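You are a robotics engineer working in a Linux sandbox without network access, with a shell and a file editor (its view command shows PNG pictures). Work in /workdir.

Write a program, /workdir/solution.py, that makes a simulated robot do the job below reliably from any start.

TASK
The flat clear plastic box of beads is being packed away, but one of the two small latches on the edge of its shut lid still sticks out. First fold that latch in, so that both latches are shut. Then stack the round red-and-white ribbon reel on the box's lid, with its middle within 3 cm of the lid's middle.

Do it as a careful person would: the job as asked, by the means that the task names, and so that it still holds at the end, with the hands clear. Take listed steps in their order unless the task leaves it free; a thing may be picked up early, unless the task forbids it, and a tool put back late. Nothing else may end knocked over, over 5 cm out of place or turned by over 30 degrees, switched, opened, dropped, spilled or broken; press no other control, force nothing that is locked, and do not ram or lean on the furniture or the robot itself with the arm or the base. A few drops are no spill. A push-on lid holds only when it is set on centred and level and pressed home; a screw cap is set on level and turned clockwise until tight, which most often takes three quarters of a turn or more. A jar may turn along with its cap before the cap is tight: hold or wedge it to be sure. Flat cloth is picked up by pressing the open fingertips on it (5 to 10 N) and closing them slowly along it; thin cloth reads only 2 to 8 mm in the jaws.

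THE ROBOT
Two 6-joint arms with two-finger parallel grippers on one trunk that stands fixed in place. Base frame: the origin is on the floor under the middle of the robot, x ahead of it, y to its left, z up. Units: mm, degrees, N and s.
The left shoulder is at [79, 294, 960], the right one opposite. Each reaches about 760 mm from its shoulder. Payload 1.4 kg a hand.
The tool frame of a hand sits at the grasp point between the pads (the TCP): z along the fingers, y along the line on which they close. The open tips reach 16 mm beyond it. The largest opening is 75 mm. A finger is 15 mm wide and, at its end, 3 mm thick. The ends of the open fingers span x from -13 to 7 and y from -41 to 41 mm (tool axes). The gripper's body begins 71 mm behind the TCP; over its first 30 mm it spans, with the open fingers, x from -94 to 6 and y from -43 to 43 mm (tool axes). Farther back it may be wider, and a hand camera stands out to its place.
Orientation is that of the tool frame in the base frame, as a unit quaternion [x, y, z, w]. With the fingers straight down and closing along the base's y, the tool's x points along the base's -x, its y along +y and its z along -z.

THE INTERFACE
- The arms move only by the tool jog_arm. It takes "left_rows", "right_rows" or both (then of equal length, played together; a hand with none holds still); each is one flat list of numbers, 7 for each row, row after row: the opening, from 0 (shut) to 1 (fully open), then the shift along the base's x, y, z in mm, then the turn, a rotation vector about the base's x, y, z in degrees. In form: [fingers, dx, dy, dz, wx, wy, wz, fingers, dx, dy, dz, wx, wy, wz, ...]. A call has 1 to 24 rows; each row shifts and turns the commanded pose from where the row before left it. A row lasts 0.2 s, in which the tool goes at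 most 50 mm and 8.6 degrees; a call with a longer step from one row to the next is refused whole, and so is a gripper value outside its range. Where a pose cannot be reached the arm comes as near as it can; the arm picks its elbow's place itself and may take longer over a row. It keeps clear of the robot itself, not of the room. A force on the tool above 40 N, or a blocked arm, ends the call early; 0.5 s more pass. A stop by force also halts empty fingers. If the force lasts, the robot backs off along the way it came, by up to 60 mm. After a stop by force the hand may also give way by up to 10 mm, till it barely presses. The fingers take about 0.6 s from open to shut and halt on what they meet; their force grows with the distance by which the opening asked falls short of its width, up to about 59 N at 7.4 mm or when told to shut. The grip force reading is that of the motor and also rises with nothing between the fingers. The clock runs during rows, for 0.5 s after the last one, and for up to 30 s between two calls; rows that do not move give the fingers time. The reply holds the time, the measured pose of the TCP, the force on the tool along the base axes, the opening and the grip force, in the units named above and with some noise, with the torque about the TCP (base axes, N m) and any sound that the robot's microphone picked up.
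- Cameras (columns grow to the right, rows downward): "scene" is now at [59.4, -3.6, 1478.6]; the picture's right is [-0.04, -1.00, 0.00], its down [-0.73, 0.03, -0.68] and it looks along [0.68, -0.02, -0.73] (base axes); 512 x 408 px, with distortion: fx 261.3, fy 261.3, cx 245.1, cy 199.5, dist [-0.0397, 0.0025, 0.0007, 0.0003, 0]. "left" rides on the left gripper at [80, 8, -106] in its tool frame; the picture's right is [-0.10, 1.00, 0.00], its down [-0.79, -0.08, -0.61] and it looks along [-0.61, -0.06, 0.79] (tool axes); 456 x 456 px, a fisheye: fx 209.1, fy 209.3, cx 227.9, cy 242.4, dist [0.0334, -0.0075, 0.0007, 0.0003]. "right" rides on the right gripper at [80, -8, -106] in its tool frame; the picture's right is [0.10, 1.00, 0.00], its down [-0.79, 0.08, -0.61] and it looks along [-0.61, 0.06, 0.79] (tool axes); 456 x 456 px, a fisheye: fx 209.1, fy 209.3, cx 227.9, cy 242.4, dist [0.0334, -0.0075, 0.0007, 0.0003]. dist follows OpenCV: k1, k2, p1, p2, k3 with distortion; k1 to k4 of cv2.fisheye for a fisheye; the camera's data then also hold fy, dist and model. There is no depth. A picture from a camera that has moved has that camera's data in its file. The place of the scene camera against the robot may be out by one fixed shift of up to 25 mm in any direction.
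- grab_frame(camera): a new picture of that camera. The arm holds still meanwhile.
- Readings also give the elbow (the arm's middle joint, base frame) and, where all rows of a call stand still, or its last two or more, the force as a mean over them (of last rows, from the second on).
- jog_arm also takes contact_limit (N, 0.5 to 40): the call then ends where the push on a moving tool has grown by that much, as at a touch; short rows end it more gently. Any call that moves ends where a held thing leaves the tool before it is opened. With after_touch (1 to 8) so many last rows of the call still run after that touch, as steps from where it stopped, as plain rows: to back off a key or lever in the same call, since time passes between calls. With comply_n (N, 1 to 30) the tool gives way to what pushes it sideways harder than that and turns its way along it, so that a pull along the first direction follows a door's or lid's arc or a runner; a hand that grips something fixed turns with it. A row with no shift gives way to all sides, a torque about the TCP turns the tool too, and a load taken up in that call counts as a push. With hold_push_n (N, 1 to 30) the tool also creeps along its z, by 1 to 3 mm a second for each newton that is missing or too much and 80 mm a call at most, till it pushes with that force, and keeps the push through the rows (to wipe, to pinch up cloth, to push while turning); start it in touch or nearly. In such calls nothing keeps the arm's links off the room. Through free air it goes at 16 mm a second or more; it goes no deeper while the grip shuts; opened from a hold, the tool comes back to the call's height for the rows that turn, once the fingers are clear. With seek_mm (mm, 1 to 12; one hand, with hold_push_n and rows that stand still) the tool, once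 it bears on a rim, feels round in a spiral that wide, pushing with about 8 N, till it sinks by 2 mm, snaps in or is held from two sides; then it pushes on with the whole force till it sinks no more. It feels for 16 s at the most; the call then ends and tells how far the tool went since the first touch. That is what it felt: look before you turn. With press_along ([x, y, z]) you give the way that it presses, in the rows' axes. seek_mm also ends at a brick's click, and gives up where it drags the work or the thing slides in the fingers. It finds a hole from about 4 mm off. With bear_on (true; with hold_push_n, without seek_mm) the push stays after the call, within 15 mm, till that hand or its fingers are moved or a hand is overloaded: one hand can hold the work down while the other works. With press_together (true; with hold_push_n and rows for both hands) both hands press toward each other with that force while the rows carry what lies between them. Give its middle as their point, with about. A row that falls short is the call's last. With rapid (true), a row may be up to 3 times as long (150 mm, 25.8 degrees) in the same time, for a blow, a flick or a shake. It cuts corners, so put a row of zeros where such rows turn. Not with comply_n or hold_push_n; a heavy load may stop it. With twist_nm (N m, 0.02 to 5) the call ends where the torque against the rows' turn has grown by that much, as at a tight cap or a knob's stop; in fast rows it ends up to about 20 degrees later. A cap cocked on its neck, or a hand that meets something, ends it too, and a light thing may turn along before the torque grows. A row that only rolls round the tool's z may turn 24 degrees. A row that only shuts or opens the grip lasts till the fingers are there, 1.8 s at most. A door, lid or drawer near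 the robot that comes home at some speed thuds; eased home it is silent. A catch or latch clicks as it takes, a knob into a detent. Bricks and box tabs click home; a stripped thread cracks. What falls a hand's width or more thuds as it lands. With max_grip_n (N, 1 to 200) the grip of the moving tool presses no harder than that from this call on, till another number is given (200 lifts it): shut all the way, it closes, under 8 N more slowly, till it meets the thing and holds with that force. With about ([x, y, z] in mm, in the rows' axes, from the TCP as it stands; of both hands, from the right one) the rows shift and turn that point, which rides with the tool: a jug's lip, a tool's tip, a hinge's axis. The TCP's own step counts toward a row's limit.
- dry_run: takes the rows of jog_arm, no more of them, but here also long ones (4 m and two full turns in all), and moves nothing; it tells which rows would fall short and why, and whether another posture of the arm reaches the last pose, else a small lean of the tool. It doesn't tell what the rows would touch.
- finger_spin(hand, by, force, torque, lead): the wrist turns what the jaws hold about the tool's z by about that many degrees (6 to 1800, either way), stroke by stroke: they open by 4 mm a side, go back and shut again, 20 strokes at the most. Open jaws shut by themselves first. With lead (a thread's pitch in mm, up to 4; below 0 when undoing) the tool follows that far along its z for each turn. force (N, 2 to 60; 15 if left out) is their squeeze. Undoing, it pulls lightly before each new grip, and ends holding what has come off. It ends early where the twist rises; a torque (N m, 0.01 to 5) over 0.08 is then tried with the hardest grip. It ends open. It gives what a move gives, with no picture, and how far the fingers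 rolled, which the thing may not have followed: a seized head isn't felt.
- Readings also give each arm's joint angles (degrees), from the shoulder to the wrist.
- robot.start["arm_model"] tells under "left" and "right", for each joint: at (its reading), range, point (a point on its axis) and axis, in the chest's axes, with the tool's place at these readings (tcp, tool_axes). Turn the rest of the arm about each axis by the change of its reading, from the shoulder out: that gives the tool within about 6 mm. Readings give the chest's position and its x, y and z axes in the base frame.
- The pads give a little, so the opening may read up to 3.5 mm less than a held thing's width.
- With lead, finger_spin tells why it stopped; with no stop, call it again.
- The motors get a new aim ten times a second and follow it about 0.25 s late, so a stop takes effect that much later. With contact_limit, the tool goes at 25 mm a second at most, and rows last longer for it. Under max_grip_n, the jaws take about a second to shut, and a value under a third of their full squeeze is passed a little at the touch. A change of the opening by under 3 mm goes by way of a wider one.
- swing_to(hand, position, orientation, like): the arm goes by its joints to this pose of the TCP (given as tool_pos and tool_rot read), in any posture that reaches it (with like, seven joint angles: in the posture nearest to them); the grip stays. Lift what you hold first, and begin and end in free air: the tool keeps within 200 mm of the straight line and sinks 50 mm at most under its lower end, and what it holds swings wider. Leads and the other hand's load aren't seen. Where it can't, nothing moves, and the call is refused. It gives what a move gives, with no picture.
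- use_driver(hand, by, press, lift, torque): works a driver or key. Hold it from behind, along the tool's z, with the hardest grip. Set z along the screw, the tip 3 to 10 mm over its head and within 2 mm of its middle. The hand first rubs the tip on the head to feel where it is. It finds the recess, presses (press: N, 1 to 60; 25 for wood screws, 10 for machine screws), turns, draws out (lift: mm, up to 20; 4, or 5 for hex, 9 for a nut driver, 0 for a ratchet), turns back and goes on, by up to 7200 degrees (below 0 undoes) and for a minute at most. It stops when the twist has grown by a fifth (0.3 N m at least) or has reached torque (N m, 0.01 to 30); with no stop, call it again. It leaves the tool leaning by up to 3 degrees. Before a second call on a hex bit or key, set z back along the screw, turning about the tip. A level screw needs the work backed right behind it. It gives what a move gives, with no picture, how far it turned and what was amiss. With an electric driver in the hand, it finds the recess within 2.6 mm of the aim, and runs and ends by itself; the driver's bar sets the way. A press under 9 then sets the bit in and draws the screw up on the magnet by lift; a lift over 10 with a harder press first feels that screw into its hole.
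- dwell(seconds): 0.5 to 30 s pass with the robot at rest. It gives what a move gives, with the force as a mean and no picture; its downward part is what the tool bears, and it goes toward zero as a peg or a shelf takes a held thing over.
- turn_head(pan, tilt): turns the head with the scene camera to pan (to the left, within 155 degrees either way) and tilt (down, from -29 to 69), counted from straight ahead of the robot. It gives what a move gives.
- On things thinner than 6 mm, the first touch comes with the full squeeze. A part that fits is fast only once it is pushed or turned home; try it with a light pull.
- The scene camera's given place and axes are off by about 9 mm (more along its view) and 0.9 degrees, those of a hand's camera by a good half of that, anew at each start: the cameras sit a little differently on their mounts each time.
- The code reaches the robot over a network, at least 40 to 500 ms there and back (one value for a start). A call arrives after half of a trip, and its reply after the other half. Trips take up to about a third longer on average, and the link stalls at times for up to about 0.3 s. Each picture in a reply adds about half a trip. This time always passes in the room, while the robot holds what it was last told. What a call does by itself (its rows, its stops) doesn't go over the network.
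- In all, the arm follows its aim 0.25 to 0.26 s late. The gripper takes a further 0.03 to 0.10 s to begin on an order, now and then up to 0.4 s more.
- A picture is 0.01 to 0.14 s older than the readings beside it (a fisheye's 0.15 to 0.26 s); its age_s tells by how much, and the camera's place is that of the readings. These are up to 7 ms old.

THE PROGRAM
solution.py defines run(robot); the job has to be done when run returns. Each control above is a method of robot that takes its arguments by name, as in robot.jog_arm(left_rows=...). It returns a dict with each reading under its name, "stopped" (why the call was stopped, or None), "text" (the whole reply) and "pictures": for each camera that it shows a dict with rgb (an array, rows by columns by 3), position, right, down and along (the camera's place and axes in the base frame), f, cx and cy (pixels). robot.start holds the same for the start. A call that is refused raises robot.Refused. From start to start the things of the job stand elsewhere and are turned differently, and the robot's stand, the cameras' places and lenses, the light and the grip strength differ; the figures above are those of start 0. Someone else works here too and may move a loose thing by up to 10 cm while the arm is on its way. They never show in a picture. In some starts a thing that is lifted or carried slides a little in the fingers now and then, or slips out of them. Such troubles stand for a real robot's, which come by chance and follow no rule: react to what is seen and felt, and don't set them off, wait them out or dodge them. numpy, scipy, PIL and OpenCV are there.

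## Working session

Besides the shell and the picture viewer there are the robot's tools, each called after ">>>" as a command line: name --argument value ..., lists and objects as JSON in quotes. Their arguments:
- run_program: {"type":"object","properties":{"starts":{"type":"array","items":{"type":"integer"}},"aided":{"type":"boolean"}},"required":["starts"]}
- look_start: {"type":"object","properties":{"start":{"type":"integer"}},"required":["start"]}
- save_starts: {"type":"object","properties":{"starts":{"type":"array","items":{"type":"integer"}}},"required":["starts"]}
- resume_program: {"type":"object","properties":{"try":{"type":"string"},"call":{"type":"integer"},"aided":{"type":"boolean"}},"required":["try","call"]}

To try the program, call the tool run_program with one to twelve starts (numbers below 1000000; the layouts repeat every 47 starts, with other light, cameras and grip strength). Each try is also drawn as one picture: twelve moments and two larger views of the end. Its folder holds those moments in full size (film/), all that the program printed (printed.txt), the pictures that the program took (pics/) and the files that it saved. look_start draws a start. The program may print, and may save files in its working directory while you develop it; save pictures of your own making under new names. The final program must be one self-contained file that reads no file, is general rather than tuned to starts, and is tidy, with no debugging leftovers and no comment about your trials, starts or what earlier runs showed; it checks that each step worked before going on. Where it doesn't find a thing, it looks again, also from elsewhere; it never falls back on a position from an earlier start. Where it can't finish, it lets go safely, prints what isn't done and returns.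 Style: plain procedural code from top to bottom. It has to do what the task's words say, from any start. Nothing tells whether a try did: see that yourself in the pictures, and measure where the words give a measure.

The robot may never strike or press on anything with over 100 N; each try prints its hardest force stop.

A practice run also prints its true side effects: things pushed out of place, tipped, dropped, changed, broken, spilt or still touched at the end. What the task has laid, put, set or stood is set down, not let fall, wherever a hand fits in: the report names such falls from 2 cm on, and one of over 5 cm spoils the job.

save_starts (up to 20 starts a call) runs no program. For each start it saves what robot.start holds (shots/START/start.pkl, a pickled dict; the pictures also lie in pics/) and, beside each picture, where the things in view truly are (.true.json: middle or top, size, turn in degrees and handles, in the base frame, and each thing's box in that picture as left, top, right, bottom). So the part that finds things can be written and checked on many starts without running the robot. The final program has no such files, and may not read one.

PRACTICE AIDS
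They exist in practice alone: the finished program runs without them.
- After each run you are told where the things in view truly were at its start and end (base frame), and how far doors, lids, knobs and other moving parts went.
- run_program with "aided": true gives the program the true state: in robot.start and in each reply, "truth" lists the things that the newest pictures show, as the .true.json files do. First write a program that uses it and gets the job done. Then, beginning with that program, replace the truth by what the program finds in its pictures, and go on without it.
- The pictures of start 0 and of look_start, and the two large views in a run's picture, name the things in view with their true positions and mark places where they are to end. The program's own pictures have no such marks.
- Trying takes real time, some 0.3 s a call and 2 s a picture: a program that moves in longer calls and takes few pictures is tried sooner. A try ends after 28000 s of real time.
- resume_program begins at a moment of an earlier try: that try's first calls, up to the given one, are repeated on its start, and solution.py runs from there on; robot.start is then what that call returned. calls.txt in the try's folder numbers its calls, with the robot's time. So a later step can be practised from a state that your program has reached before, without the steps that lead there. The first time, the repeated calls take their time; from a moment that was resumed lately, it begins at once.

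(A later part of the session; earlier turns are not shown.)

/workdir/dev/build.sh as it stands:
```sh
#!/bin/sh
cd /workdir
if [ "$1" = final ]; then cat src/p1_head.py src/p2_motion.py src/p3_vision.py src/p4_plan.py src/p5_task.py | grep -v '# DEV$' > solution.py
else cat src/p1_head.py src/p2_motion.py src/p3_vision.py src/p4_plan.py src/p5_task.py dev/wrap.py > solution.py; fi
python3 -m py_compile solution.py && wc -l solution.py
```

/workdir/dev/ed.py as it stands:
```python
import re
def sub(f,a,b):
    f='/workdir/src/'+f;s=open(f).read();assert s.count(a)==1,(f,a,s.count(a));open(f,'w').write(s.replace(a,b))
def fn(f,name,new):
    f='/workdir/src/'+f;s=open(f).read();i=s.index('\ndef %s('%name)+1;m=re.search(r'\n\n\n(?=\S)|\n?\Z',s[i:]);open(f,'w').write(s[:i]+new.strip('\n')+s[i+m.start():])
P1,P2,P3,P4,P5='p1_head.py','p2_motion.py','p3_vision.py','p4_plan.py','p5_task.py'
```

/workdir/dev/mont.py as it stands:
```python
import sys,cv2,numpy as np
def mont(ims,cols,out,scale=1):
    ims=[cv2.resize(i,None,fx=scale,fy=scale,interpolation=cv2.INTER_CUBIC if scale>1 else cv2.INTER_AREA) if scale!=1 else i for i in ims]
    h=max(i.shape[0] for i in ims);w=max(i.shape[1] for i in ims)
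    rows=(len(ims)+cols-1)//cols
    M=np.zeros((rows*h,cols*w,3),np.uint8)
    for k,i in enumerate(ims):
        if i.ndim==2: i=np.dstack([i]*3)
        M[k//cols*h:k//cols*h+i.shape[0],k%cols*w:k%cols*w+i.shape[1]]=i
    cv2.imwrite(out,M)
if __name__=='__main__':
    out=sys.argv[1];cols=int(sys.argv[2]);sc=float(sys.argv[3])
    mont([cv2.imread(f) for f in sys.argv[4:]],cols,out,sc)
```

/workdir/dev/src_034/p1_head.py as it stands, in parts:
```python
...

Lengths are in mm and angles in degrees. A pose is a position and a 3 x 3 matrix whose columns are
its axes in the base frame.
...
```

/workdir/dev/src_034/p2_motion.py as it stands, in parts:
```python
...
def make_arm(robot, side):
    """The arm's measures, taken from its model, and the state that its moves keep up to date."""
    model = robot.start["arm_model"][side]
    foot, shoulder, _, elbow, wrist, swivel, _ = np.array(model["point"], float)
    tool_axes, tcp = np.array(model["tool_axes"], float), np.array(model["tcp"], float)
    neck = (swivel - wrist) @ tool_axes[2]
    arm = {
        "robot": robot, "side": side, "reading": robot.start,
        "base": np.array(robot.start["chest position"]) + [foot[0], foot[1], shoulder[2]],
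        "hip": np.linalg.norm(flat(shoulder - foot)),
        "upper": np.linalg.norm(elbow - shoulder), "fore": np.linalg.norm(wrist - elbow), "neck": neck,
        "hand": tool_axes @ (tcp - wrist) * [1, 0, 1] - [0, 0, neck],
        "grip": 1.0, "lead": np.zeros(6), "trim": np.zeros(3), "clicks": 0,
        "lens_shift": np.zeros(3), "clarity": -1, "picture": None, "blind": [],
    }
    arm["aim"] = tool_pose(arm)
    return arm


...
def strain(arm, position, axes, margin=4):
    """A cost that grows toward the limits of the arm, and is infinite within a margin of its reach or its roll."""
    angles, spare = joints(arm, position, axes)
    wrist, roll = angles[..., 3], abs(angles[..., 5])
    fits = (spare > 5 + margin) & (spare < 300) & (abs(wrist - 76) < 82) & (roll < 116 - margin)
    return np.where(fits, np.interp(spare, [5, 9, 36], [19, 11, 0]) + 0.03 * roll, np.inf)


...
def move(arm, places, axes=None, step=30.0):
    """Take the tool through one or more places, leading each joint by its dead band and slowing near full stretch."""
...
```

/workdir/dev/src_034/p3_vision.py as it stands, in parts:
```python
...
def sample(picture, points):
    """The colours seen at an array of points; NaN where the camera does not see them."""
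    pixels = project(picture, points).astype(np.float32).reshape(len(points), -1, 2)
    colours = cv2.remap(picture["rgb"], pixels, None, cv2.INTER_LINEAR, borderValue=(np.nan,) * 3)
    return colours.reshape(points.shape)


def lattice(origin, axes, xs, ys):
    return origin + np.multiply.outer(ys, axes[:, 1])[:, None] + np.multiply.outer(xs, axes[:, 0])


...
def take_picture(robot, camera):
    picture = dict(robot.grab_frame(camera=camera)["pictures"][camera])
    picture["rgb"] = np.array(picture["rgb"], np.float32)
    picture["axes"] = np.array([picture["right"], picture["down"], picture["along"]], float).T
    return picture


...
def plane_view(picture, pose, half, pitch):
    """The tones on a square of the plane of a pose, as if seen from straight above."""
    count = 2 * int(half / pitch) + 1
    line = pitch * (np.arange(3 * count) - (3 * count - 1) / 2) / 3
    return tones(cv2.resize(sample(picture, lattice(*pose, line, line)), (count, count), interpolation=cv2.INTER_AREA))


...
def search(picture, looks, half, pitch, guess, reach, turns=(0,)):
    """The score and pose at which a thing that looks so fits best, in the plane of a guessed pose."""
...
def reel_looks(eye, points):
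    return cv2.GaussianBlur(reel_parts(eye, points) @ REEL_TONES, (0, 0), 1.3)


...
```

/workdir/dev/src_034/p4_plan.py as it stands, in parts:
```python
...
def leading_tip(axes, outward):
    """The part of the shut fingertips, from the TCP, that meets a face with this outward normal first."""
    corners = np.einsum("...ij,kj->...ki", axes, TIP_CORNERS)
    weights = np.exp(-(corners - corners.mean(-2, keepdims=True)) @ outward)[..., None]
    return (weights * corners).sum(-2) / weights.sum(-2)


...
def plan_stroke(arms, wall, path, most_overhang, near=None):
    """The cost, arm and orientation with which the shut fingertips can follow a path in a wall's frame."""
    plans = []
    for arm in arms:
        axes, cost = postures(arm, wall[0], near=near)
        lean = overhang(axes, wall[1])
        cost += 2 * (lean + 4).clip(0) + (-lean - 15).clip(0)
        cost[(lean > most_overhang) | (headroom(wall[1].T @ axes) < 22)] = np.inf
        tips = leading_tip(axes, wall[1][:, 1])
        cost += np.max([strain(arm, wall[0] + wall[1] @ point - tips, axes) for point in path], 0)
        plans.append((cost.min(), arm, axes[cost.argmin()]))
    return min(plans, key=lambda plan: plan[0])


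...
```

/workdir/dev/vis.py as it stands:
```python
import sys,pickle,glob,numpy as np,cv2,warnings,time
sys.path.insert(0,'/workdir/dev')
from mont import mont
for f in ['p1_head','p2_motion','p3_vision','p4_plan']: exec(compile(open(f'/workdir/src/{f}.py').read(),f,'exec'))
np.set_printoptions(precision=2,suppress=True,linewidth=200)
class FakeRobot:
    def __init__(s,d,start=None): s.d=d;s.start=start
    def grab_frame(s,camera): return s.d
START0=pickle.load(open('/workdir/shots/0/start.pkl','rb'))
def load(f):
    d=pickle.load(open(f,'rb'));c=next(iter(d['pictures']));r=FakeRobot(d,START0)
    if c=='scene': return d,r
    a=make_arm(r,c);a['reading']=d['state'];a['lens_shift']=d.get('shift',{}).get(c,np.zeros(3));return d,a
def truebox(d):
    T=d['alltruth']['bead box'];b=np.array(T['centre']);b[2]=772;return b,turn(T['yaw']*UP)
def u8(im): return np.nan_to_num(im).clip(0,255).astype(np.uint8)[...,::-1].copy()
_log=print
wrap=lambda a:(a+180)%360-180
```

```bash
cd /workdir && sed -n '/DISPLACED/,/LATCHES/p' runs/034_start217/dev.log | sed 's/put_box_back>slide_box>//; s/ o [0-9.]* [0-9.]*//; s/ F \[[^]]*\]//' | cut -c1-170 | grep -v park; grep -n -A24 '^def approach_wall' src/p5_task.py; grep -c 'replanned inf' runs/02[3-9]*/dev.log | grep -v ':0'
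```

```text
DISPLACED (24-47j) -24
PUSH (-76+64.5j) 1j [  0. -87.  -0.]
APPROACH (-76+64.5j) 1j 70.16170151653807 right -0.7773805306695731
42 93.1 r push_wall>approach_wall>reach_out>travel [650.9, 65.1, 842.9] | -0.0 [565.0, 117.0, 760.0] -156.0 [723.0, -195.0, 758.0] 0
43 GRAB right push_wall>approach_wall>look>hand_picture
  box score 0.76 share 1.00 [560.3 125.2 792.4] [ 1.5 10.2 19.4] 5
  replanned inf 94.0001430157288
45 GRAB scene put_box_back>survey
SURVEY reel 0.73 box 0.73 [ 721. -195.  766.] [558.8 115.  773. ] -157
DISPLACED (24-47j) -24
PUSH (-76+64.5j) 1j [  0. -87.  -0.]
APPROACH (-76+64.5j) 1j 70.16170151653807 right -0.7773805306695731
46 106.6 r push_wall>approach_wall>reach_out>travel [651.5, 64.0, 843.2] | -0.0 [565.0, 117.0, 760.0] -156.0 [723.0, -195.0, 758.0] 0
47 GRAB right push_wall>approach_wall>look>hand_picture
  box score 0.75 share 1.00 [560.2 125.1 791.6] [ 1.4 10.1 18.6] 5
  replanned inf 94.03575041942341
49 GRAB scene put_box_back>survey
SURVEY reel 0.73 box 0.72 [ 721. -195.  766.] [561.6 116.1 773. ] -157
DISPLACED (27-46j) -24
PUSH (-76+64.5j) 1j [  0. -87.  -0.]
APPROACH (-76+64.5j) 1j 99.15652529824293 left 17.102402108425483
50 119.9 l push_wall>approach_wall>reach_out>travel [652.4, 64.9, 841.7] | -0.0 [565.0, 117.0, 760.0] -156.0 [723.0, -195.0, 758.0] 0
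51 GRAB left push_wall>approach_wall>look>hand_picture
  box score 0.75 share 1.00 [567.4 127.  771.4] [ 5.8 11.  -1.6] 3
  replanned 99.80579964330701 18.660123960404643
52 123.0 l push_wall>approach_wall [659.1, 77.0, 795.4] | -0.0 [565.0, 117.0, 760.0] -156.0 [723.0, -195.0, 758.0] 0
53 GRAB left push_wall>approach_wall>look>hand_picture
  box score 0.74 share 0.95 [570.3 127.6 773.1] [2.9 0.6 1.8] 1
54 126.0 l push_wall [662.1, 75.2, 772.9] | -0.0 [565.0, 117.0, 760.0] -156.0 [723.0, -195.0, 758.0] 0
55 130.5 l push_wall [629.9, 161.6, 777.6] | 0.0 [531.0, 157.0, 760.0] -135.0 [723.0, -195.0, 758.0] 0
56 131.8 l push_wall [627.0, 164.5, 779.0] | 0.0 [530.0, 158.0, 760.0] -134.0 [723.0, -195.0, 758.0] 0
  missed [ 1.7 -2.9 -6.6]
57 133.6 l push_wall [629.4, 157.6, 815.1] | 0.0 [530.0, 158.0, 760.0] -134.0 [723.0, -195.0, 758.0] 0
60 GRAB scene put_box_back>survey
SURVEY reel 0.73 box 0.65 [ 721. -195.  766.] [526. 156. 773.] -132
61 GRAB scene put_box_back>shut_latch>survey
SURVEY reel 0.73 box 0.65 [ 721. -195.  766.] [526. 156. 773.] -132
62 144.7 l put_box_back>shut_latch>inspect_latches>view_box>reach_out>travel [533.1, 206.1, 896.5] | -0.0 [530.0, 158.0, 760.0] -134.0 [723.0, -195.0, 758.0] 0
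63 GRAB left put_box_back>shut_latch>inspect_latches>view_box>look>hand_picture
  box score 0.64 share 1.00 [521.4 153.6 777.8] [-4.6 -2.4  4.8] 5
LATCHES [5.5 6. ] [0. 0.]
72:def approach_wall(work, spot, facing, path, most_overhang):
73-    """Bring shut fingers over a spot of the lid's edge. Returns the arm, its axes and the wall it sees, or None."""
74-    box = work["box"]
75-    wall = wall_pose(box, spot, facing)
76-    cost, arm, axes = plan_stroke(work["arms"], wall, path, most_overhang)
77-    _log('APPROACH', spot, facing, cost, arm['side'], overhang(axes, wall[1]))  # DEV
78-    if np.isinf(cost):
79-        return None
80-    reach_out(work["arms"], arm, 0, wall[0] + wall[1] @ [0, 12, 55] - leading_tip(axes, wall[1][:, 1]), axes)
81-    box = look(arm, find_box, box, 54)
82-    if box is None:
83-        return None
84-    wall = wall_pose(box, spot, facing)
85-    cost, _, axes = plan_stroke([arm], wall, path, most_overhang + 10, near=axes)
86-    _log('  replanned', cost, overhang(axes, wall[1]))  # DEV
87-    if np.isinf(cost):
88-        return None
89-    move(arm, wall[0] + wall[1] @ [0, 12, 15] - leading_tip(axes, wall[1][:, 1]), axes, 15)
90-    box = look(arm, find_box, box, 18)
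91-    if box is None:
92-        return None
93-    wall = wall_pose(box, spot, facing)
94-    return arm, axes, (wall[0] - leading_tip(axes, wall[1][:, 1]), wall[1])
95-
96-
```

```bash
cd /workdir/dev && python3 - <<'E'
from ed import *
sub(P2,'''"trim": np.zeros(3), "clicks": 0,''','''"trim": np.zeros(3), "clicks": 0, "caution": 4,''')
sub(P4,'''        tips = leading_tip(axes, wall[1][:, 1])
        cost += np.max([strain(arm, wall[0] + wall[1] @ point - tips, axes) for point in path], 0)
''','''        tips, margin = leading_tip(axes, wall[1][:, 1]), arm["caution"] if near is None else 1
        cost += np.max([strain(arm, wall[0] + wall[1] @ point - tips, axes, margin) for point in path], 0)
''')
sub(P5,'''    if np.isinf(cost):
        return None
    move(arm, wall[0] + wall[1] @ [0, 12, 15]''','''    if np.isinf(cost):
        arm["caution"] += 8
        return None
    move(arm, wall[0] + wall[1] @ [0, 12, 15]''')
E
cd .. && dev/build.sh
```

```text
1104 solution.py
```

>>> run_program --starts '[217,196,201,218,222,231,192,193,195,207,209,208]' --aided true

```text
start 217: the program ran to its end; ended at 210 s after 90 calls; force stops 0; side effects: none; picture: runs/035_start217/film.png
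truly, at the start (base frame, mm): ribbon reel middle [723.0, -195.0, 758.0], turned -12.0 degrees; bead box middle [540.0, 165.0, 760.0], turned -132.0 degrees; bead box lid middle [539.0, 166.0, 772.0], turned to -0.0 degrees (shut 0.0, open 184.0)
truly, at the end (base frame, mm): left bead box latch middle [606.0, 144.0, 767.0], turned to -0.0 degrees (shut 0.0, open 70.0); ribbon reel middle [526.0, 162.0, 781.0], turned 29.0 degrees; bead box middle [523.0, 154.0, 760.0], turned -134.0 degrees; bead box lid middle [523.0, 154.0, 772.0], turned to -0.0 degrees (shut 0.0, open 184.0); elastic cord hank middle [608.0, 179.0, 755.0], turned -110.0 degrees
truly, parts that move: bead box lid turns from 0 (shut) to 184 (open) degrees: -0 at the start, -0 to -0 on the way, -0 at the end; left bead box latch turns from 0 (shut) to 70 (open) degrees: 70 at the start, 0 to 70 on the way, -0 at the end; right bead box latch turns from 0 (shut) to 70 (open) degrees: -0 at the start, -0 to -0 on the way, -0 at the end; kitchen scale tare button slides from 0 (shut) to 2 (open) mm: -0 at the start, -0 to -0 on the way, -0 at the end; felt flower turns from 0 (shut) to 55 (open) degrees: 0.2 at the start, 0.2 to 0.2 on the way, 0.2 at the end; die press lever turns from 0 (shut) to 36 (open) degrees: -0 at the start, -0 to -0 on the way, -0 at the end

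start 196: the program ran to its end; ended at 15 s after 12 calls; force stops 0; side effects: none; picture: runs/035_start196/film.png
truly, at the start (base frame, mm): bead box middle [573.0, 190.0, 760.0], turned -108.0 degrees; bead box lid middle [572.0, 190.0, 772.0], turned to -0.0 degrees (shut 0.0, open 184.0)
truly, at the end (base frame, mm): left bead box latch middle [654.0, 217.0, 772.0], turned to 70.0 degrees (shut 0.0, open 70.0); ribbon reel middle [673.0, -75.0, 758.0], turned -105.0 degrees; bead box middle [573.0, 190.0, 760.0], turned -108.0 degrees; bead box lid middle [572.0, 190.0, 772.0], turned to -0.0 degrees (shut 0.0, open 184.0)
truly, parts that move: bead box lid turns from 0 (shut) to 184 (open) degrees: -0 at the start, -0 to -0 on the way, -0 at the end; left bead box latch turns from 0 (shut) to 70 (open) degrees: 70 at the start, 70 to 70 on the way, 70 at the end
Not done: the latch is not shut.
Not done: the reel is not on the middle of the lid.

start 201: the program ran to its end; ended at 122 s after 55 calls; force stops 0; side effects: none; picture: runs/035_start201/film.png
truly, at the start (base frame, mm): ribbon reel middle [552.0, -130.0, 758.0], turned 94.0 degrees; bead box middle [740.0, 101.0, 760.0], turned 27.0 degrees; index card middle [730.0, 350.0, 751.0], turned -85.0 degrees; bead box lid middle [740.0, 101.0, 772.0], turned to -0.0 degrees (shut 0.0, open 184.0)
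truly, at the end (base frame, mm): left bead box latch middle [665.0, 137.0, 767.0], turned to -0.0 degrees (shut 0.0, open 70.0); ribbon reel middle [741.0, 93.0, 781.0], turned 118.0 degrees; bead box middle [740.0, 101.0, 760.0], turned 27.0 degrees
truly, parts that move: bead box lid turns from 0 (shut) to 184 (open) degrees: -0 at the start, -0 to -0 on the way, -0 at the end; felt flower turns from 0 (shut) to 55 (open) degrees: 0.2 at the start, 0.2 to 0.2 on the way, 0.2 at the end; glue pot switch turns from 12 (shut) to -12 (open) degrees: 12 at the start, 12 to 12 on the way, 12 at the end; felt flower turns from 0 (shut) to 55 (open) degrees: 0 at the start, 0 to 0 on the way, 0 at the end; left bead box latch turns from 0 (shut) to 70 (open) degrees: 70 at the start, -0 to 70 on the way, -0 at the end; felt flower turns from 0 (shut) to 55 (open) degrees: 0.2 at the start, 0.2 to 0.2 on the way, 0.2 at the end; crackle bead turns from 0 (shut) to 55 (open) degrees: -0 at the start, -0 to -0 on the way, -0 at the end; right bead box latch turns from 0 (shut) to 70 (open) degrees: -0 at the start, -0 to -0 on the way, -0 at the end

start 218: the program ran to its end; ended at 198 s after 89 calls; force stops 0; side effects: none; picture: runs/035_start218/film.png
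truly, at the start (base frame, mm): ribbon reel middle [638.0, -66.0, 758.0], turned 100.0 degrees; bead box middle [608.0, 170.0, 760.0], turned -148.0 degrees; bead box lid middle [608.0, 170.0, 772.0], turned to -0.0 degrees (shut 0.0, open 184.0)
truly, at the end (base frame, mm): ribbon reel middle [629.0, 179.0, 781.0], turned 122.0 degrees; bead box middle [622.0, 176.0, 760.0], turned -150.0 degrees; bead box lid middle [622.0, 177.0, 772.0], turned to -0.0 degrees (shut 0.0, open 184.0)
truly, parts that move: bead box lid turns from 0 (shut) to 184 (open) degrees: -0 at the start, -0 to -0 on the way, -0 at the end; left bead box latch turns from 0 (shut) to 70 (open) degrees: 70 at the start, -0 to 70 on the way, -0 at the end; right bead box latch turns from 0 (shut) to 70 (open) degrees: -0 at the start, -0 to -0 on the way, -0 at the end; kitchen scale tare button slides from 0 (shut) to 2 (open) mm: -0 at the start, -0 to -0 on the way, -0 at the end; felt flower turns from 0 (shut) to 55 (open) degrees: 0.2 at the start, 0.2 to 0.2 on the way, 0.2 at the end

start 222: the program ran to its end; ended at 295 s after 133 calls; force stops 0; side effects: none; picture: runs/035_start222/film.png
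truly, at the start (base frame, mm): ribbon reel middle [658.0, -268.0, 758.0], turned -176.0 degrees; bead box middle [672.0, 117.0, 760.0], turned -131.0 degrees
truly, at the end (base frame, mm): ribbon reel middle [661.0, 121.0, 781.0], turned -145.0 degrees; bead box middle [662.0, 120.0, 760.0], turned -140.0 degrees; winder crank middle [604.0, 695.0, 802.0], turned to 0.0 degrees (shut 0.0, open 360.0)
truly, parts that move: winder crank turns from 0 (shut) to 360 (open) degrees: 0 at the start, 0 to 0 on the way, 0 at the end; bead box lid turns from 0 (shut) to 184 (open) degrees: -0 at the start, -0 to -0 on the way, -0 at the end; felt flower turns from 0 (shut) to 55 (open) degrees: 0.2 at the start, 0.2 to 0.2 on the way, 0.2 at the end; left bead box latch turns from 0 (shut) to 70 (open) degrees: 70 at the start, -0 to 70 on the way, -0 at the end; right bead box latch turns from 0 (shut) to 70 (open) degrees: -0 at the start, -0 to -0 on the way, -0 at the end; glue pot switch turns from 12 (shut) to -12 (open) degrees: 12 at the start, 12 to 12 on the way, 12 at the end; felt flower turns from 0 (shut) to 55 (open) degrees: 0.2 at the start, 0.2 to 0.2 on the way, 0.2 at the end; felt flower turns from 0 (shut) to 55 (open) degrees: 0 at the start, 0 to 0 on the way, 0 at the end

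start 231: the program ran to its end; ended at 247 s after 111 calls; force stops 0; side effects: none; picture: runs/035_start231/film.png
truly, at the start (base frame, mm): ribbon reel middle [686.0, -134.0, 758.0], turned -66.0 degrees; bead box middle [690.0, 112.0, 760.0], turned -70.0 degrees; bead box lid middle [690.0, 112.0, 772.0], turned to -0.0 degrees (shut 0.0, open 184.0)
truly, at the end (base frame, mm): left bead box latch middle [731.0, 192.0, 767.0], turned to -0.0 degrees (shut 0.0, open 70.0); ribbon reel middle [680.0, 127.0, 781.0], turned -50.0 degrees; bead box middle [681.0, 125.0, 760.0], turned -74.0 degrees
truly, parts that move: bead box lid turns from 0 (shut) to 184 (open) degrees: -0 at the start, -0 to -0 on the way, -0 at the end; left bead box latch turns from 0 (shut) to 70 (open) degrees: 70 at the start, -0 to 70 on the way, -0 at the end; right bead box latch turns from 0 (shut) to 70 (open) degrees: -0 at the start, -0 to -0 on the way, -0 at the end; felt flower turns from 0 (shut) to 55 (open) degrees: 0.2 at the start, 0.2 to 0.2 on the way, 0.2 at the end; glue pot switch turns from 12 (shut) to -12 (open) degrees: 12 at the start, 12 to 12 on the way, 12 at the end; kitchen scale tare button slides from 0 (shut) to 2 (open) mm: -0 at the start, -0 to -0 on the way, -0 at the end; felt flower turns from 0 (shut) to 55 (open) degrees: 0.2 at the start, 0.2 to 0.2 on the way, 0.2 at the end; felt flower turns from 0 (shut) to 55 (open) degrees: 0 at the start, 0 to 0 on the way, 0 at the end

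start 192: the program ran to its end; ended at 88 s after 45 calls; force stops 0; side effects: none; picture: runs/035_start192/film.png
truly, at the start (base frame, mm): ribbon reel middle [632.0, -12.0, 758.0], turned 71.0 degrees; bead box middle [660.0, 164.0, 760.0], turned 52.0 degrees; bead box lid middle [661.0, 164.0, 772.0], turned to -0.0 degrees (shut 0.0, open 184.0)
truly, at the end (base frame, mm): left bead box latch middle [577.0, 166.0, 767.0], turned to -0.0 degrees (shut 0.0, open 70.0); ribbon reel middle [660.0, 161.0, 781.0], turned 88.0 degrees; bead box middle [660.0, 164.0, 760.0], turned 52.0 degrees; right bead box latch middle [639.0, 245.0, 767.0], turned to -0.0 degrees (shut 0.0, open 70.0); elastic cord hank middle [579.0, 129.0, 755.0], turned 76.0 degrees
truly, parts that move: bead box lid turns from 0 (shut) to 184 (open) degrees: -0 at the start, -0 to -0 on the way, -0 at the end; left bead box latch turns from 0 (shut) to 70 (open) degrees: 70 at the start, 0 to 70 on the way, -0 at the end; right bead box latch turns from 0 (shut) to 70 (open) degrees: -0 at the start, -0 to -0 on the way, -0 at the end; felt flower turns from 0 (shut) to 55 (open) degrees: 0.2 at the start, 0.2 to 0.2 on the way, 0.2 at the end; felt flower turns from 0 (shut) to 55 (open) degrees: 0.2 at the start, 0.2 to 0.2 on the way, 0.2 at the end; felt flower turns from 0 (shut) to 55 (open) degrees: 0 at the start, 0 to 0 on the way, 0 at the end

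start 193: the program ran to its end; ended at 127 s after 61 calls; force stops 0; side effects: none; picture: runs/035_start193/film.png
truly, at the start (base frame, mm): ribbon reel middle [665.0, -15.0, 758.0], turned -140.0 degrees; bead box middle [547.0, 236.0, 760.0], turned 96.0 degrees; right bead box latch middle [476.0, 278.0, 767.0], turned to -0.0 degrees (shut 0.0, open 70.0); bead box lid middle [548.0, 236.0, 772.0], turned to -0.0 degrees (shut 0.0, open 184.0)
truly, at the end (base frame, mm): left bead box latch middle [488.0, 178.0, 767.0], turned to -0.0 degrees (shut 0.0, open 70.0); ribbon reel middle [557.0, 234.0, 781.0], turned -122.0 degrees; bead box middle [548.0, 236.0, 760.0], turned 97.0 degrees; right bead box latch middle [476.0, 278.0, 767.0], turned to -0.0 degrees (shut 0.0, open 70.0); bead box lid middle [548.0, 236.0, 772.0], turned to -0.0 degrees (shut 0.0, open 184.0); elastic cord hank middle [515.0, 154.0, 755.0], turned 121.0 degrees
truly, parts that move: right bead box latch turns from 0 (shut) to 70 (open) degrees: -0 at the start, -0 to -0 on the way, -0 at the end; bead box lid turns from 0 (shut) to 184 (open) degrees: -0 at the start, -0 to -0 on the way, -0 at the end; left bead box latch turns from 0 (shut) to 70 (open) degrees: 70 at the start, -0 to 70 on the way, -0 at the end; felt flower turns from 0 (shut) to 55 (open) degrees: 0.2 at the start, 0.2 to 0.2 on the way, 0.2 at the end; kitchen scale tare button slides from 0 (shut) to 2 (open) mm: -0 at the start, -0 to -0 on the way, -0 at the end

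start 195: the program ran to its end; ended at 127 s after 57 calls; force stops 0; side effects: none; picture: runs/035_start195/film.png
truly, at the start (base frame, mm): ribbon reel middle [497.0, -203.0, 758.0], turned 40.0 degrees; bead box middle [559.0, 148.0, 760.0], turned 159.0 degrees; right bead box latch middle [488.0, 105.0, 767.0], turned to -0.0 degrees (shut 0.0, open 70.0); bead box lid middle [559.0, 149.0, 772.0], turned to -0.0 degrees (shut 0.0, open 184.0); tailor's chalk middle [711.0, -368.0, 753.0], turned -70.0 degrees
truly, at the end (base frame, mm): left bead box latch middle [582.0, 69.0, 767.0], turned to -0.0 degrees (shut 0.0, open 70.0); ribbon reel middle [563.0, 159.0, 781.0], turned -25.0 degrees; bead box middle [559.0, 148.0, 760.0], turned 159.0 degrees; right bead box latch middle [488.0, 105.0, 767.0], turned to -0.0 degrees (shut 0.0, open 70.0); bead box lid middle [559.0, 149.0, 772.0], turned to -0.0 degrees (shut 0.0, open 184.0)
truly, parts that move: right bead box latch turns from 0 (shut) to 70 (open) degrees: -0 at the start, -0 to -0 on the way, -0 at the end; bead box lid turns from 0 (shut) to 184 (open) degrees: -0 at the start, -0 to -0 on the way, -0 at the end; left bead box latch turns from 0 (shut) to 70 (open) degrees: 70 at the start, -0 to 70 on the way, -0 at the end; felt flower turns from 0 (shut) to 55 (open) degrees: 0.2 at the start, 0.2 to 0.2 on the way, 0.2 at the end; winder crank turns from 0 (shut) to 360 (open) degrees: 0 at the start, 0 to 0 on the way, 0 at the end

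start 207: the program ran to its end; ended at 108 s after 56 calls; force stops 0; side effects: none; picture: runs/035_start207/film.png
truly, at the start (base frame, mm): ribbon reel middle [562.0, -102.0, 758.0], turned 44.0 degrees; bead box middle [530.0, 53.0, 760.0], turned 15.0 degrees; elastic cord hank middle [445.0, 73.0, 755.0], turned 40.0 degrees; bead box lid middle [531.0, 53.0, 772.0], turned to -0.0 degrees (shut 0.0, open 184.0); tailor's chalk middle [711.0, -368.0, 753.0], turned -70.0 degrees
truly, at the end (base frame, mm): left bead box latch middle [464.0, 104.0, 767.0], turned to -0.0 degrees (shut 0.0, open 70.0); ribbon reel middle [530.0, 54.0, 781.0], turned 60.0 degrees; bead box middle [530.0, 53.0, 760.0], turned 15.0 degrees; elastic cord hank middle [445.0, 73.0, 755.0], turned 40.0 degrees; right bead box latch middle [561.0, 131.0, 767.0], turned to -0.0 degrees (shut 0.0, open 70.0)
truly, parts that move: bead box lid turns from 0 (shut) to 184 (open) degrees: -0 at the start, -0 to -0 on the way, -0 at the end; left bead box latch turns from 0 (shut) to 70 (open) degrees: 70 at the start, -0 to 70 on the way, -0 at the end; right bead box latch turns from 0 (shut) to 70 (open) degrees: -0 at the start, -0 to -0 on the way, -0 at the end; kitchen scale tare button slides from 0 (shut) to 2 (open) mm: -0 at the start, -0 to -0 on the way, -0 at the end

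start 209: the program ran to its end; ended at 124 s after 63 calls; force stops 0; side effects: none; picture: runs/035_start209/film.png
truly, at the start (base frame, mm): ribbon reel middle [702.0, -118.0, 758.0], turned 11.0 degrees; bead box middle [608.0, 185.0, 760.0], turned 165.0 degrees; bead box lid middle [609.0, 186.0, 772.0], turned to -0.0 degrees (shut 0.0, open 184.0)
truly, at the end (base frame, mm): left bead box latch middle [640.0, 108.0, 767.0], turned to 0.0 degrees (shut 0.0, open 70.0); ribbon reel middle [609.0, 187.0, 781.0], turned 37.0 degrees; bead box middle [608.0, 185.0, 760.0], turned 165.0 degrees; right bead box latch middle [542.0, 135.0, 767.0], turned to -0.0 degrees (shut 0.0, open 70.0); bead box lid middle [608.0, 186.0, 772.0], turned to -0.0 degrees (shut 0.0, open 184.0)
truly, parts that move: bead box lid turns from 0 (shut) to 184 (open) degrees: -0 at the start, -0 to -0 on the way, -0 at the end; left bead box latch turns from 0 (shut) to 70 (open) degrees: 70 at the start, 0 to 70 on the way, 0 at the end; right bead box latch turns from 0 (shut) to 70 (open) degrees: -0 at the start, -0 to -0 on the way, -0 at the end; die press lever turns from 0 (shut) to 36 (open) degrees: -0 at the start, -0 to -0 on the way, -0 at the end; felt flower turns from 0 (shut) to 55 (open) degrees: 0.2 at the start, 0.2 to 0.2 on the way, 0.2 at the end; kitchen scale tare button slides from 0 (shut) to 2 (open) mm: -0 at the start, -0 to -0 on the way, -0 at the end

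start 208: the program ran to its end; ended at 145 s after 57 calls; force stops 0; side effects: none; picture: runs/035_start208/film.png
truly, at the start (base frame, mm): ribbon reel middle [696.0, -204.0, 758.0], turned -99.0 degrees; bead box middle [728.0, -2.0, 760.0], turned 93.0 degrees; bead box lid middle [729.0, -2.0, 772.0], turned to -0.0 degrees (shut 0.0, open 184.0); index card middle [730.0, 300.0, 751.0], turned -85.0 degrees
truly, at the end (base frame, mm): left bead box latch middle [666.0, -57.0, 767.0], turned to -0.0 degrees (shut 0.0, open 70.0); ribbon reel middle [733.0, 1.0, 781.0], turned -84.0 degrees; bead box middle [729.0, -2.0, 760.0], turned 94.0 degrees; winder crank middle [604.0, 695.0, 802.0], turned to 0.0 degrees (shut 0.0, open 360.0)
truly, parts that move: bead box lid turns from 0 (shut) to 184 (open) degrees: -0 at the start, -0 to -0 on the way, -0 at the end; winder crank turns from 0 (shut) to 360 (open) degrees: 0 at the start, 0 to 0 on the way, 0 at the end; left bead box latch turns from 0 (shut) to 70 (open) degrees: 70 at the start, -0 to 70 on the way, -0 at the end; right bead box latch turns from 0 (shut) to 70 (open) degrees: -0 at the start, -0 to -0 on the way, -0 at the end; glue pot switch turns from 12 (shut) to -12 (open) degrees: 12 at the start, 12 to 12 on the way, 12 at the end; felt flower turns from 0 (shut) to 55 (open) degrees: 0.2 at the start, 0.2 to 0.2 on the way, 0.2 at the end; felt flower turns from 0 (shut) to 55 (open) degrees: 0 at the start, 0 to 0 on the way, 0 at the end; felt flower turns from 0 (shut) to 55 (open) degrees: 0.2 at the start, 0.2 to 0.2 on the way, 0.2 at the end
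```

```bash
cd /workdir; dev/lg.sh runs/035_* | sed 's/S([^)]*) /S /g'; cut -c1-220 runs/035_start196/dev.log; ls runs/035_start196/pics; python3 -c "
from PIL import Image
import glob
n=sorted(glob.glob('runs/035_start196/pics/*scene.png'))
im=Image.new('RGB',(512*3,408*2))
for i,k in enumerate(n[:6]): im.paste(Image.open(k),(512*(i%3),408*(i//3)))
im.save('/tmp/a.png')"
```

```text
035_start192 lens0.63 lens0.45 S L[10.5 4.5] Al oh-5 click@-0,3,-15/2 S L[5. 5.5] ST c21l c11/49 grip70.7 down-1 S ON(2,-3) 
035_start193 lens0.57 lens0.40 S L[13.5 5.5] Al oh-5 click@1,6,-11/5 S L[6.5 5.5] ST cinfl DRAG(-52,30) land(-0,1) S ST c8l c5/43 grip70.6 down0 S ON(-5,2) 
035_start195 lens0.76 lens0.71 S L[12.  5.5] Al oh-5 click@-0,6,-11/5 S L[5.5 5.5] ST c13r c13/46 r(.36,.19) grip0.0 S ST c13r c13/48 grip70.3 b.53,0.99 down2 S ON(-4,-7) 
035_start196 lens0.59 lens0.65 S S S S Not done: the latch is not shut.
Not done: the reel is not on the middle of the lid.
035_start201 lens0.73 lens0.66 S L[10.5 5. ] Al oh-11 click@1,1,-14/-1 S L[5. 5.] ST c24l c35/44 grip71.2 NOBOX down11 S ON(17,-2) DRAG(17,-2) land(2,-0) S ON(-0,4) 
035_start207 lens0.69 lens0.60 S S S L[12.5 5.5] Al oh-3 click@-0,4,-13/2 S S S L[5. 5.5] ST c3r c3/31 grip70.8 down-2 S ON(1,-5) 
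035_start208 lens0.68 lens0.64 S L[13.  5.5] Ar oh-13 click@0,7,-6/7 S L[6. 5.5] ST c55r c66/48 grip70.8 b.59,0.80 down2 S ON(20,6) DRAG(20,6) land(0,0) S ON(-0,-3) 
035_start209 lens0.78 lens0.76 S L[11.5 5.5] Al oh-10 click@-0,2,-13/2 S L[5. 5.5] ST cinfl DRAG(-145,39) land(1,2) S ST c7l c6/40 grip70.7 down-4 S ON(-3,3) 
035_start217 lens0.40 lens0.31 S L[13. 7.] PUSH-87 Al oh-3 S Ar oh-5 click@-2,6,-9/5 S L[6. 7.] D(21-49j) -23 PUSH-87 Ar oh3 S S L[6. 6.] ST cinfl DRAG(-52,-30) land(4,1) S ST c8r c8/51 grip70.9 down3 S ON(-4,-7) 
035_start218 lens0.32 lens0.45 S L[12.  6.5] PUSH-62 Ar oh-6 S Al oh-4 click@2,-2,-17/-1 S L[6. 6.5] D(-9+36j) -13 PUSH-62 Al oh-3 S S L[5.5 6. ] ST cinfl DRAG(-52,30) land(1,-1) S ST c7l c5/42 grip71.0 down2 S ON(-8,-0) 
035_start222 lens0.62 lens0.74 S L[13. 7.] PUSH-87 Al oh22 S PUSH-87 Al oh-0 S PUSH-62 Ar oh-4 S Ar oh-6 click@-2,3,-12/2 S L[6. 7.] D(-115-75j) -15 PUSH-87 Al oh-6 S D(-52-34j) -14 PUSH-62 Al oh-8 S S L[7.5 7. ] ST cinfl DRAG(-145,39) land(0,2) S ST cinfl DRAG(-23,87) land(1,1) S ST c7l c6/45 grip70.9 down-0 S ON(1,0) 
035_start231 lens0.41 lens0.43 S L[12.  6.5] DRAG(-80,4) land(-1,-1) S PUSH-62 Al oh22 S Al oh-4 click@1,4,-10/2 S L[6. 6.] D(-88-20j) 20 PUSH-87 Al oh-7 S D(-23+8j) 3 PUSH-27 Al oh-4 S S L[6. 6.] ST cinfl DRAG(-106,106) land(2,-1) S ST c8l c8/49 grip70.6 down-0 S ON(-4,-4) 
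1 2.0 l park>travel [298.9, 410.0, 962.6] F [2.2, 0.6, 0.2] o 74.9 0.0 | None [573.0, 190.0, 760.0] -108.0 None None
2 GRAB left hand_picture
LENS [-6.5  1.7 -0.3] 0.591796
3 5.8 r park>travel [300.4, -410.5, 959.3] F [2.6, 0.4, 1.7] o 75.0 0.0 | None [573.0, 190.0, 760.0] -108.0 [673.0, -75.0, 758.0] 0
4 GRAB right hand_picture
LENS [  1.8   1.1 -10.5] 0.6526453
6 GRAB scene shut_latch>survey
SURVEY reel 0.42 box 0.58 [655. -63. 766.] [550. 198. 773.] -107
8 GRAB scene shut_latch>survey
SURVEY reel 0.40 box 0.53 [655. -63. 766.] [551.  194.8 773. ] -107
10 GRAB scene shut_latch>survey
SURVEY reel 0.42 box 0.53 [652. -63. 766.] [548.9 196.6 773. ] -105
12 GRAB scene shut_latch>survey
SURVEY reel 0.41 box 0.55 [658. -63. 766.] [553.8 199.8 773. ] -105
000_left.json
000_left.png
000_right.json
000_right.png
000_scene.json
000_scene.png
002_left.json
002_left.png
005_right.json
005_right.png
007_scene.json
007_scene.png
009_scene.json
009_scene.png
011_scene.json
011_scene.png
013_scene.json
013_scene.png
```

View /tmp/a.png

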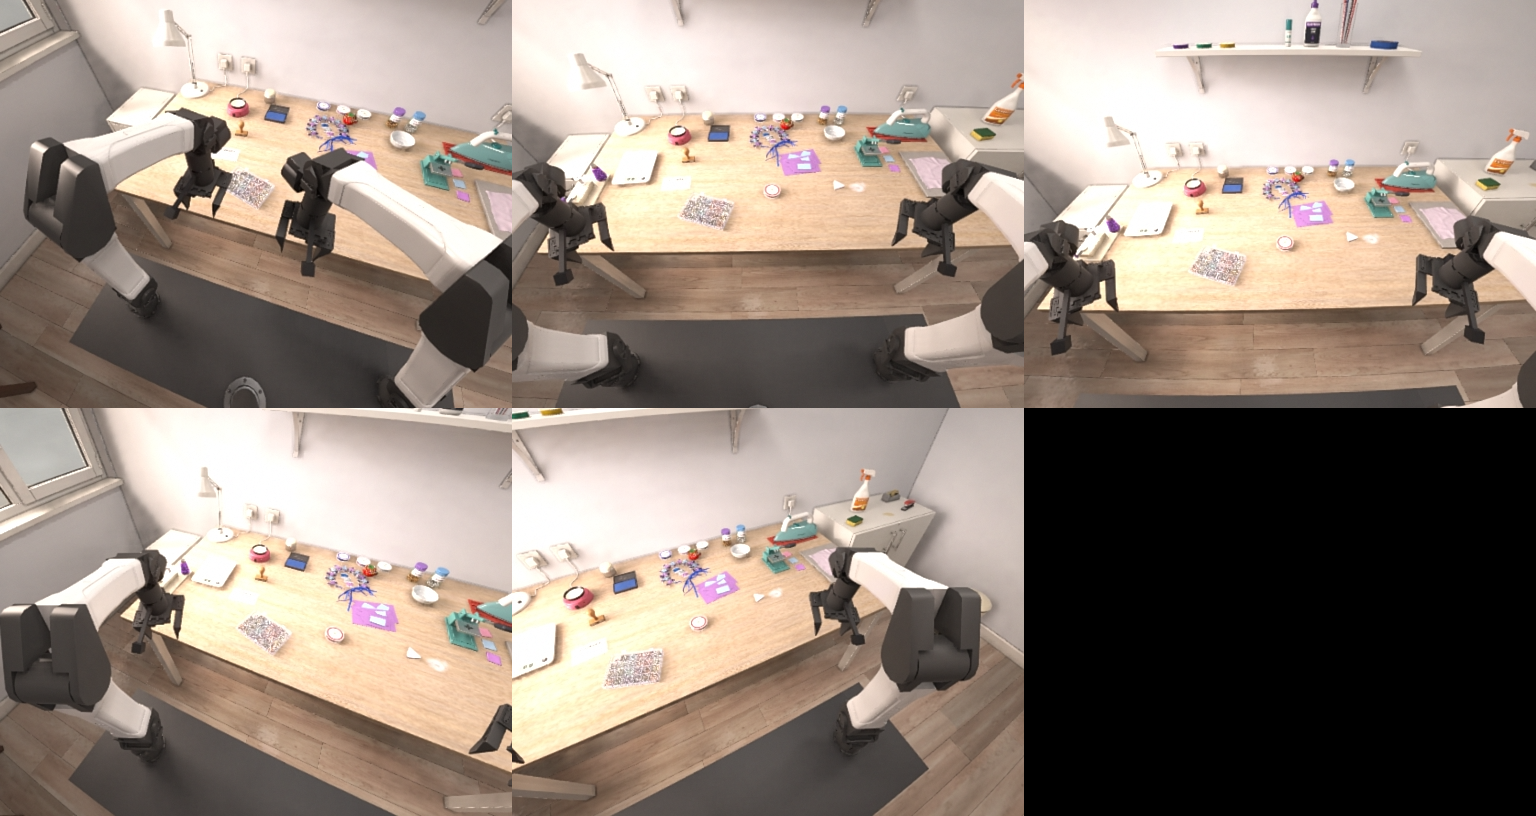

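>>> save_starts --starts '[400,401,402,403,404,405,406,407,408,409,410,411,412,413,414,415,416,417,418,419]'

```text
shots/400: start.pkl, pics/000_scene.true.json, pics/000_right.true.json, pics/000_left.true.json
shots/401: start.pkl, pics/000_scene.true.json, pics/000_right.true.json, pics/000_left.true.json
shots/402: start.pkl, pics/000_scene.true.json, pics/000_right.true.json, pics/000_left.true.json
shots/403: start.pkl, pics/000_scene.true.json, pics/000_right.true.json, pics/000_left.true.json
shots/404: start.pkl, pics/000_scene.true.json, pics/000_right.true.json, pics/000_left.true.json
shots/405: start.pkl, pics/000_scene.true.json, pics/000_right.true.json, pics/000_left.true.json
shots/406: start.pkl, pics/000_scene.true.json, pics/000_right.true.json, pics/000_left.true.json
shots/407: start.pkl, pics/000_scene.true.json, pics/000_right.true.json, pics/000_left.true.json
shots/408: start.pkl, pics/000_scene.true.json, pics/000_right.true.json, pics/000_left.true.json
shots/409: start.pkl, pics/000_scene.true.json, pics/000_right.true.json, pics/000_left.true.json
shots/410: start.pkl, pics/000_scene.true.json, pics/000_right.true.json, pics/000_left.true.json
shots/411: start.pkl, pics/000_scene.true.json, pics/000_right.true.json, pics/000_left.true.json
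shots/412: start.pkl, pics/000_scene.true.json, pics/000_right.true.json, pics/000_left.true.json
shots/413: start.pkl, pics/000_scene.true.json, pics/000_right.true.json, pics/000_left.true.json
shots/414: start.pkl, pics/000_scene.true.json, pics/000_right.true.json, pics/000_left.true.json
shots/415: start.pkl, pics/000_scene.true.json, pics/000_right.true.json, pics/000_left.true.json
shots/416: start.pkl, pics/000_scene.true.json, pics/000_right.true.json, pics/000_left.true.json
shots/417: start.pkl, pics/000_scene.true.json, pics/000_right.true.json, pics/000_left.true.json
shots/418: start.pkl, pics/000_scene.true.json, pics/000_right.true.json, pics/000_left.true.json
shots/419: start.pkl, pics/000_scene.true.json, pics/000_right.true.json, pics/000_left.true.json
```

```bash
cd /workdir; cat dev/tsurv.py; grep -h SURVEY runs/035_start207/dev.log | head -3; for d in runs/02[3-7]* runs/03[45]*; do grep -m1 SURVEY $d/dev.log | awk -v d=${d#runs/} '{print $3,$5,d}'; done | sort -n | head -8; for d in runs/02[3-7]* runs/03[45]*; do grep SURVEY $d/dev.log | awk -v d=${d#runs/} '{print $5,$3,d}'; done | sort -n | head -5
```

```text
from vis import *
S=[];seen=set()
for f in sorted(glob.glob('/workdir/runs/0[1-9]*/g*scene.pkl')):
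    if f[14:17]<sys.argv[1]: continue
    d,r=load(f);T=d['alltruth']
    if 'ribbon reel' not in T: continue
    c=np.array(T['ribbon reel']['centre']);k=(f[:-15],*(c//20))
    if k in seen: continue
    seen.add(k);p=take_picture(r,'scene')
    sr,reel=search(p,reel_looks,48,3,(np.array([400,0,766.]),np.eye(3)),520)
    hide(p,reel[0]+turn(np.outer(np.arange(0,360,20),UP))[:,0]*45-5*UP)
    o,op=search(p,reel_looks,48,3,(np.array([400,0,766.]),np.eye(3)),520)
    S.append((round(float(sr),2),round(float(o),2),int(np.linalg.norm(flat(reel[0]-c))),f[14:-10]))
print(len(S),sorted(S)[:6],sorted(S,key=lambda s:-s[1])[:3],max(s[2] for s in S))
SURVEY reel 0.43 box 0.60 [ 544. -111.  766.] [511.   36.5 773. ] 14
SURVEY reel 0.44 box 0.63 [ 544. -111.  766.] [514.  36. 773.] 14
SURVEY reel 0.47 box 0.60 [ 544. -114.  766.] [514.  36. 773.] 16
0.42 0.58 035_start196
0.43 0.60 035_start207
0.46 0.61 035_start218
0.57 0.60 034_start236
0.59 0.64 023_start137
0.60 0.69 035_start208
0.60 0.71 027_start168
0.60 0.74 023_start115
0.46 0.63 027_start182
0.52 0.62 027_start186
0.53 0.40 035_start196
0.53 0.42 035_start196
0.53 0.54 035_start207
```

```bash
cd /workdir && cat dev/vis.py; cat > dev/tz.py <<'E'
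from vis import *
from PIL import Image
fs=['035_start196','035_start207','035_start218','034_start236','023_start137','035_start208','035_start209','035_start222']
rows=[]
for f in fs:
    d,r=load(sorted(glob.glob('/workdir/runs/%s/g*scene.pkl'%f))[0]); p=take_picture(r,'scene')
    sr,reel=search(p,reel_looks,48,3,(np.array([400,0,766.]),np.eye(3)),520)
    v=plane_view(p,reel,48,3); line=3*np.arange(-16,17); pat=reel_looks(p['position']-reel[0],lattice(0,np.eye(3),line,line))
    rgb=sample(p,lattice(*reel,line,line))
    print(f,round(sr,2),[round(np.corrcoef(v[...,k].ravel(),pat[...,k].ravel())[0,1],2) for k in range(3)],v.std((0,1)).round(3),rgb[0,0],pat.std((0,1)).round(2))
    g=lambda a:np.repeat(((a-a.min())/np.ptp(a)*255)[...,None],3,-1)
    rows.append(np.vstack([rgb]+[g(v[...,k]) for k in range(3)]))
rows.append(np.vstack([rgb*0]+[g(pat[...,k]) for k in range(3)]))
im=np.hstack(rows).astype(np.uint8); Image.fromarray(im).resize((im.shape[1]*4,im.shape[0]*4),0).save('/tmp/a.png')
E
cd dev && python3 tz.py
```

```text
import sys,pickle,glob,numpy as np,cv2,warnings,time
sys.path.insert(0,'/workdir/dev')
from mont import mont
for f in ['p1_head','p2_motion','p3_vision','p4_plan']: exec(compile(open(f'/workdir/src/{f}.py').read(),f,'exec'))
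np.set_printoptions(precision=2,suppress=True,linewidth=200)
class FakeRobot:
    def __init__(s,d,start=None): s.d=d;s.start=start
    def grab_frame(s,camera): return s.d
START0=pickle.load(open('/workdir/shots/0/start.pkl','rb'))
def load(f):
    d=pickle.load(open(f,'rb'));c=next(iter(d['pictures']));r=FakeRobot(d,START0)
    if c=='scene': return d,r
    a=make_arm(r,c);a['reading']=d['state'];a['lens_shift']=d.get('shift',{}).get(c,np.zeros(3));return d,a
def truebox(d):
    T=d['alltruth']['bead box'];b=np.array(T['centre']);b[2]=772;return b,turn(T['yaw']*UP)
def u8(im): return np.nan_to_num(im).clip(0,255).astype(np.uint8)[...,::-1].copy()
_log=print
wrap=lambda a:(a+180)%360-180
035_start196 0.42 [np.float64(0.61), np.float64(0.76), np.float64(0.26)] [0.14 0.06 0.11] [241.76 199.61 165.46] [0.14 0.13 0.1 ]
035_start207 0.43 [np.float64(0.55), np.float64(0.75), np.float64(0.13)] [0.14 0.05 0.09] [238.97 209.05 177.21] [0.11 0.13 0.09]
035_start218 0.46 [np.float64(0.67), np.float64(0.79), np.float64(0.21)] [0.13 0.06 0.11] [244.75 210.82 173.75] [0.13 0.13 0.1 ]
034_start236 0.57 [np.float64(0.63), np.float64(0.88), np.float64(0.41)] [0.2  0.07 0.08] [150.62 120.88  95.38] [0.16 0.14 0.11]
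023_start137 0.61 [np.float64(0.68), np.float64(0.88), np.float64(0.41)] [0.17 0.08 0.1 ] [194.66 168.44 142.22] [0.14 0.14 0.1 ]
035_start208 0.6 [np.float64(0.8), np.float64(0.89), np.float64(0.44)] [0.15 0.08 0.1 ] [231.87 195.68 164.87] [0.16 0.14 0.11]
035_start209 0.69 [np.float64(0.82), np.float64(0.93), np.float64(0.58)] [0.16 0.07 0.06] [189.51 161.61 139.59] [0.15 0.14 0.1 ]
035_start222 0.66 [np.float64(0.64), np.float64(0.89), np.float64(0.59)] [0.19 0.09 0.08] [185.98 166.98 149.04] [0.15 0.14 0.1 ]
```

View /tmp/a.png

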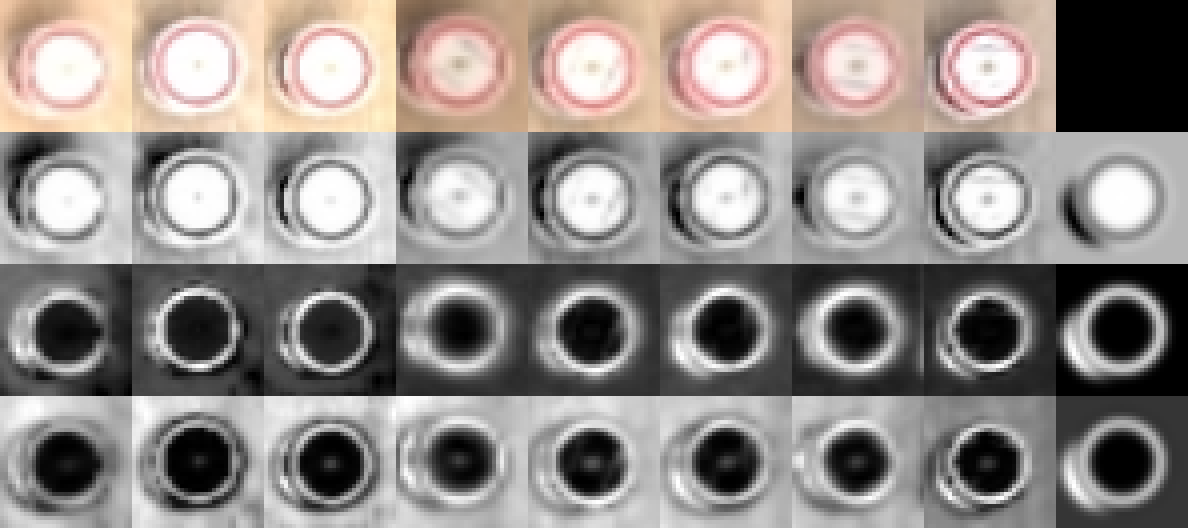

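>>> save_starts --starts '[420,421,422,423,424,425,426,427,428,429,430,431,432,433,434,435,436,437,438,439]'

```text
shots/420: start.pkl, pics/000_scene.true.json, pics/000_right.true.json, pics/000_left.true.json
shots/421: start.pkl, pics/000_scene.true.json, pics/000_right.true.json, pics/000_left.true.json
shots/422: start.pkl, pics/000_scene.true.json, pics/000_right.true.json, pics/000_left.true.json
shots/423: start.pkl, pics/000_scene.true.json, pics/000_right.true.json, pics/000_left.true.json
shots/424: start.pkl, pics/000_scene.true.json, pics/000_right.true.json, pics/000_left.true.json
shots/425: start.pkl, pics/000_scene.true.json, pics/000_right.true.json, pics/000_left.true.json
shots/426: start.pkl, pics/000_scene.true.json, pics/000_right.true.json, pics/000_left.true.json
shots/427: start.pkl, pics/000_scene.true.json, pics/000_right.true.json, pics/000_left.true.json
shots/428: start.pkl, pics/000_scene.true.json, pics/000_right.true.json, pics/000_left.true.json
shots/429: start.pkl, pics/000_scene.true.json, pics/000_right.true.json, pics/000_left.true.json
shots/430: start.pkl, pics/000_scene.true.json, pics/000_right.true.json, pics/000_left.true.json
shots/431: start.pkl, pics/000_scene.true.json, pics/000_right.true.json, pics/000_left.true.json
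shots/432: start.pkl, pics/000_scene.true.json, pics/000_right.true.json, pics/000_left.true.json
shots/433: start.pkl, pics/000_scene.true.json, pics/000_right.true.json, pics/000_left.true.json
shots/434: start.pkl, pics/000_scene.true.json, pics/000_right.true.json, pics/000_left.true.json
shots/435: start.pkl, pics/000_scene.true.json, pics/000_right.true.json, pics/000_left.true.json
shots/436: start.pkl, pics/000_scene.true.json, pics/000_right.true.json, pics/000_left.true.json
shots/437: start.pkl, pics/000_scene.true.json, pics/000_right.true.json, pics/000_left.true.json
shots/438: start.pkl, pics/000_scene.true.json, pics/000_right.true.json, pics/000_left.true.json
shots/439: start.pkl, pics/000_scene.true.json, pics/000_right.true.json, pics/000_left.true.json
```

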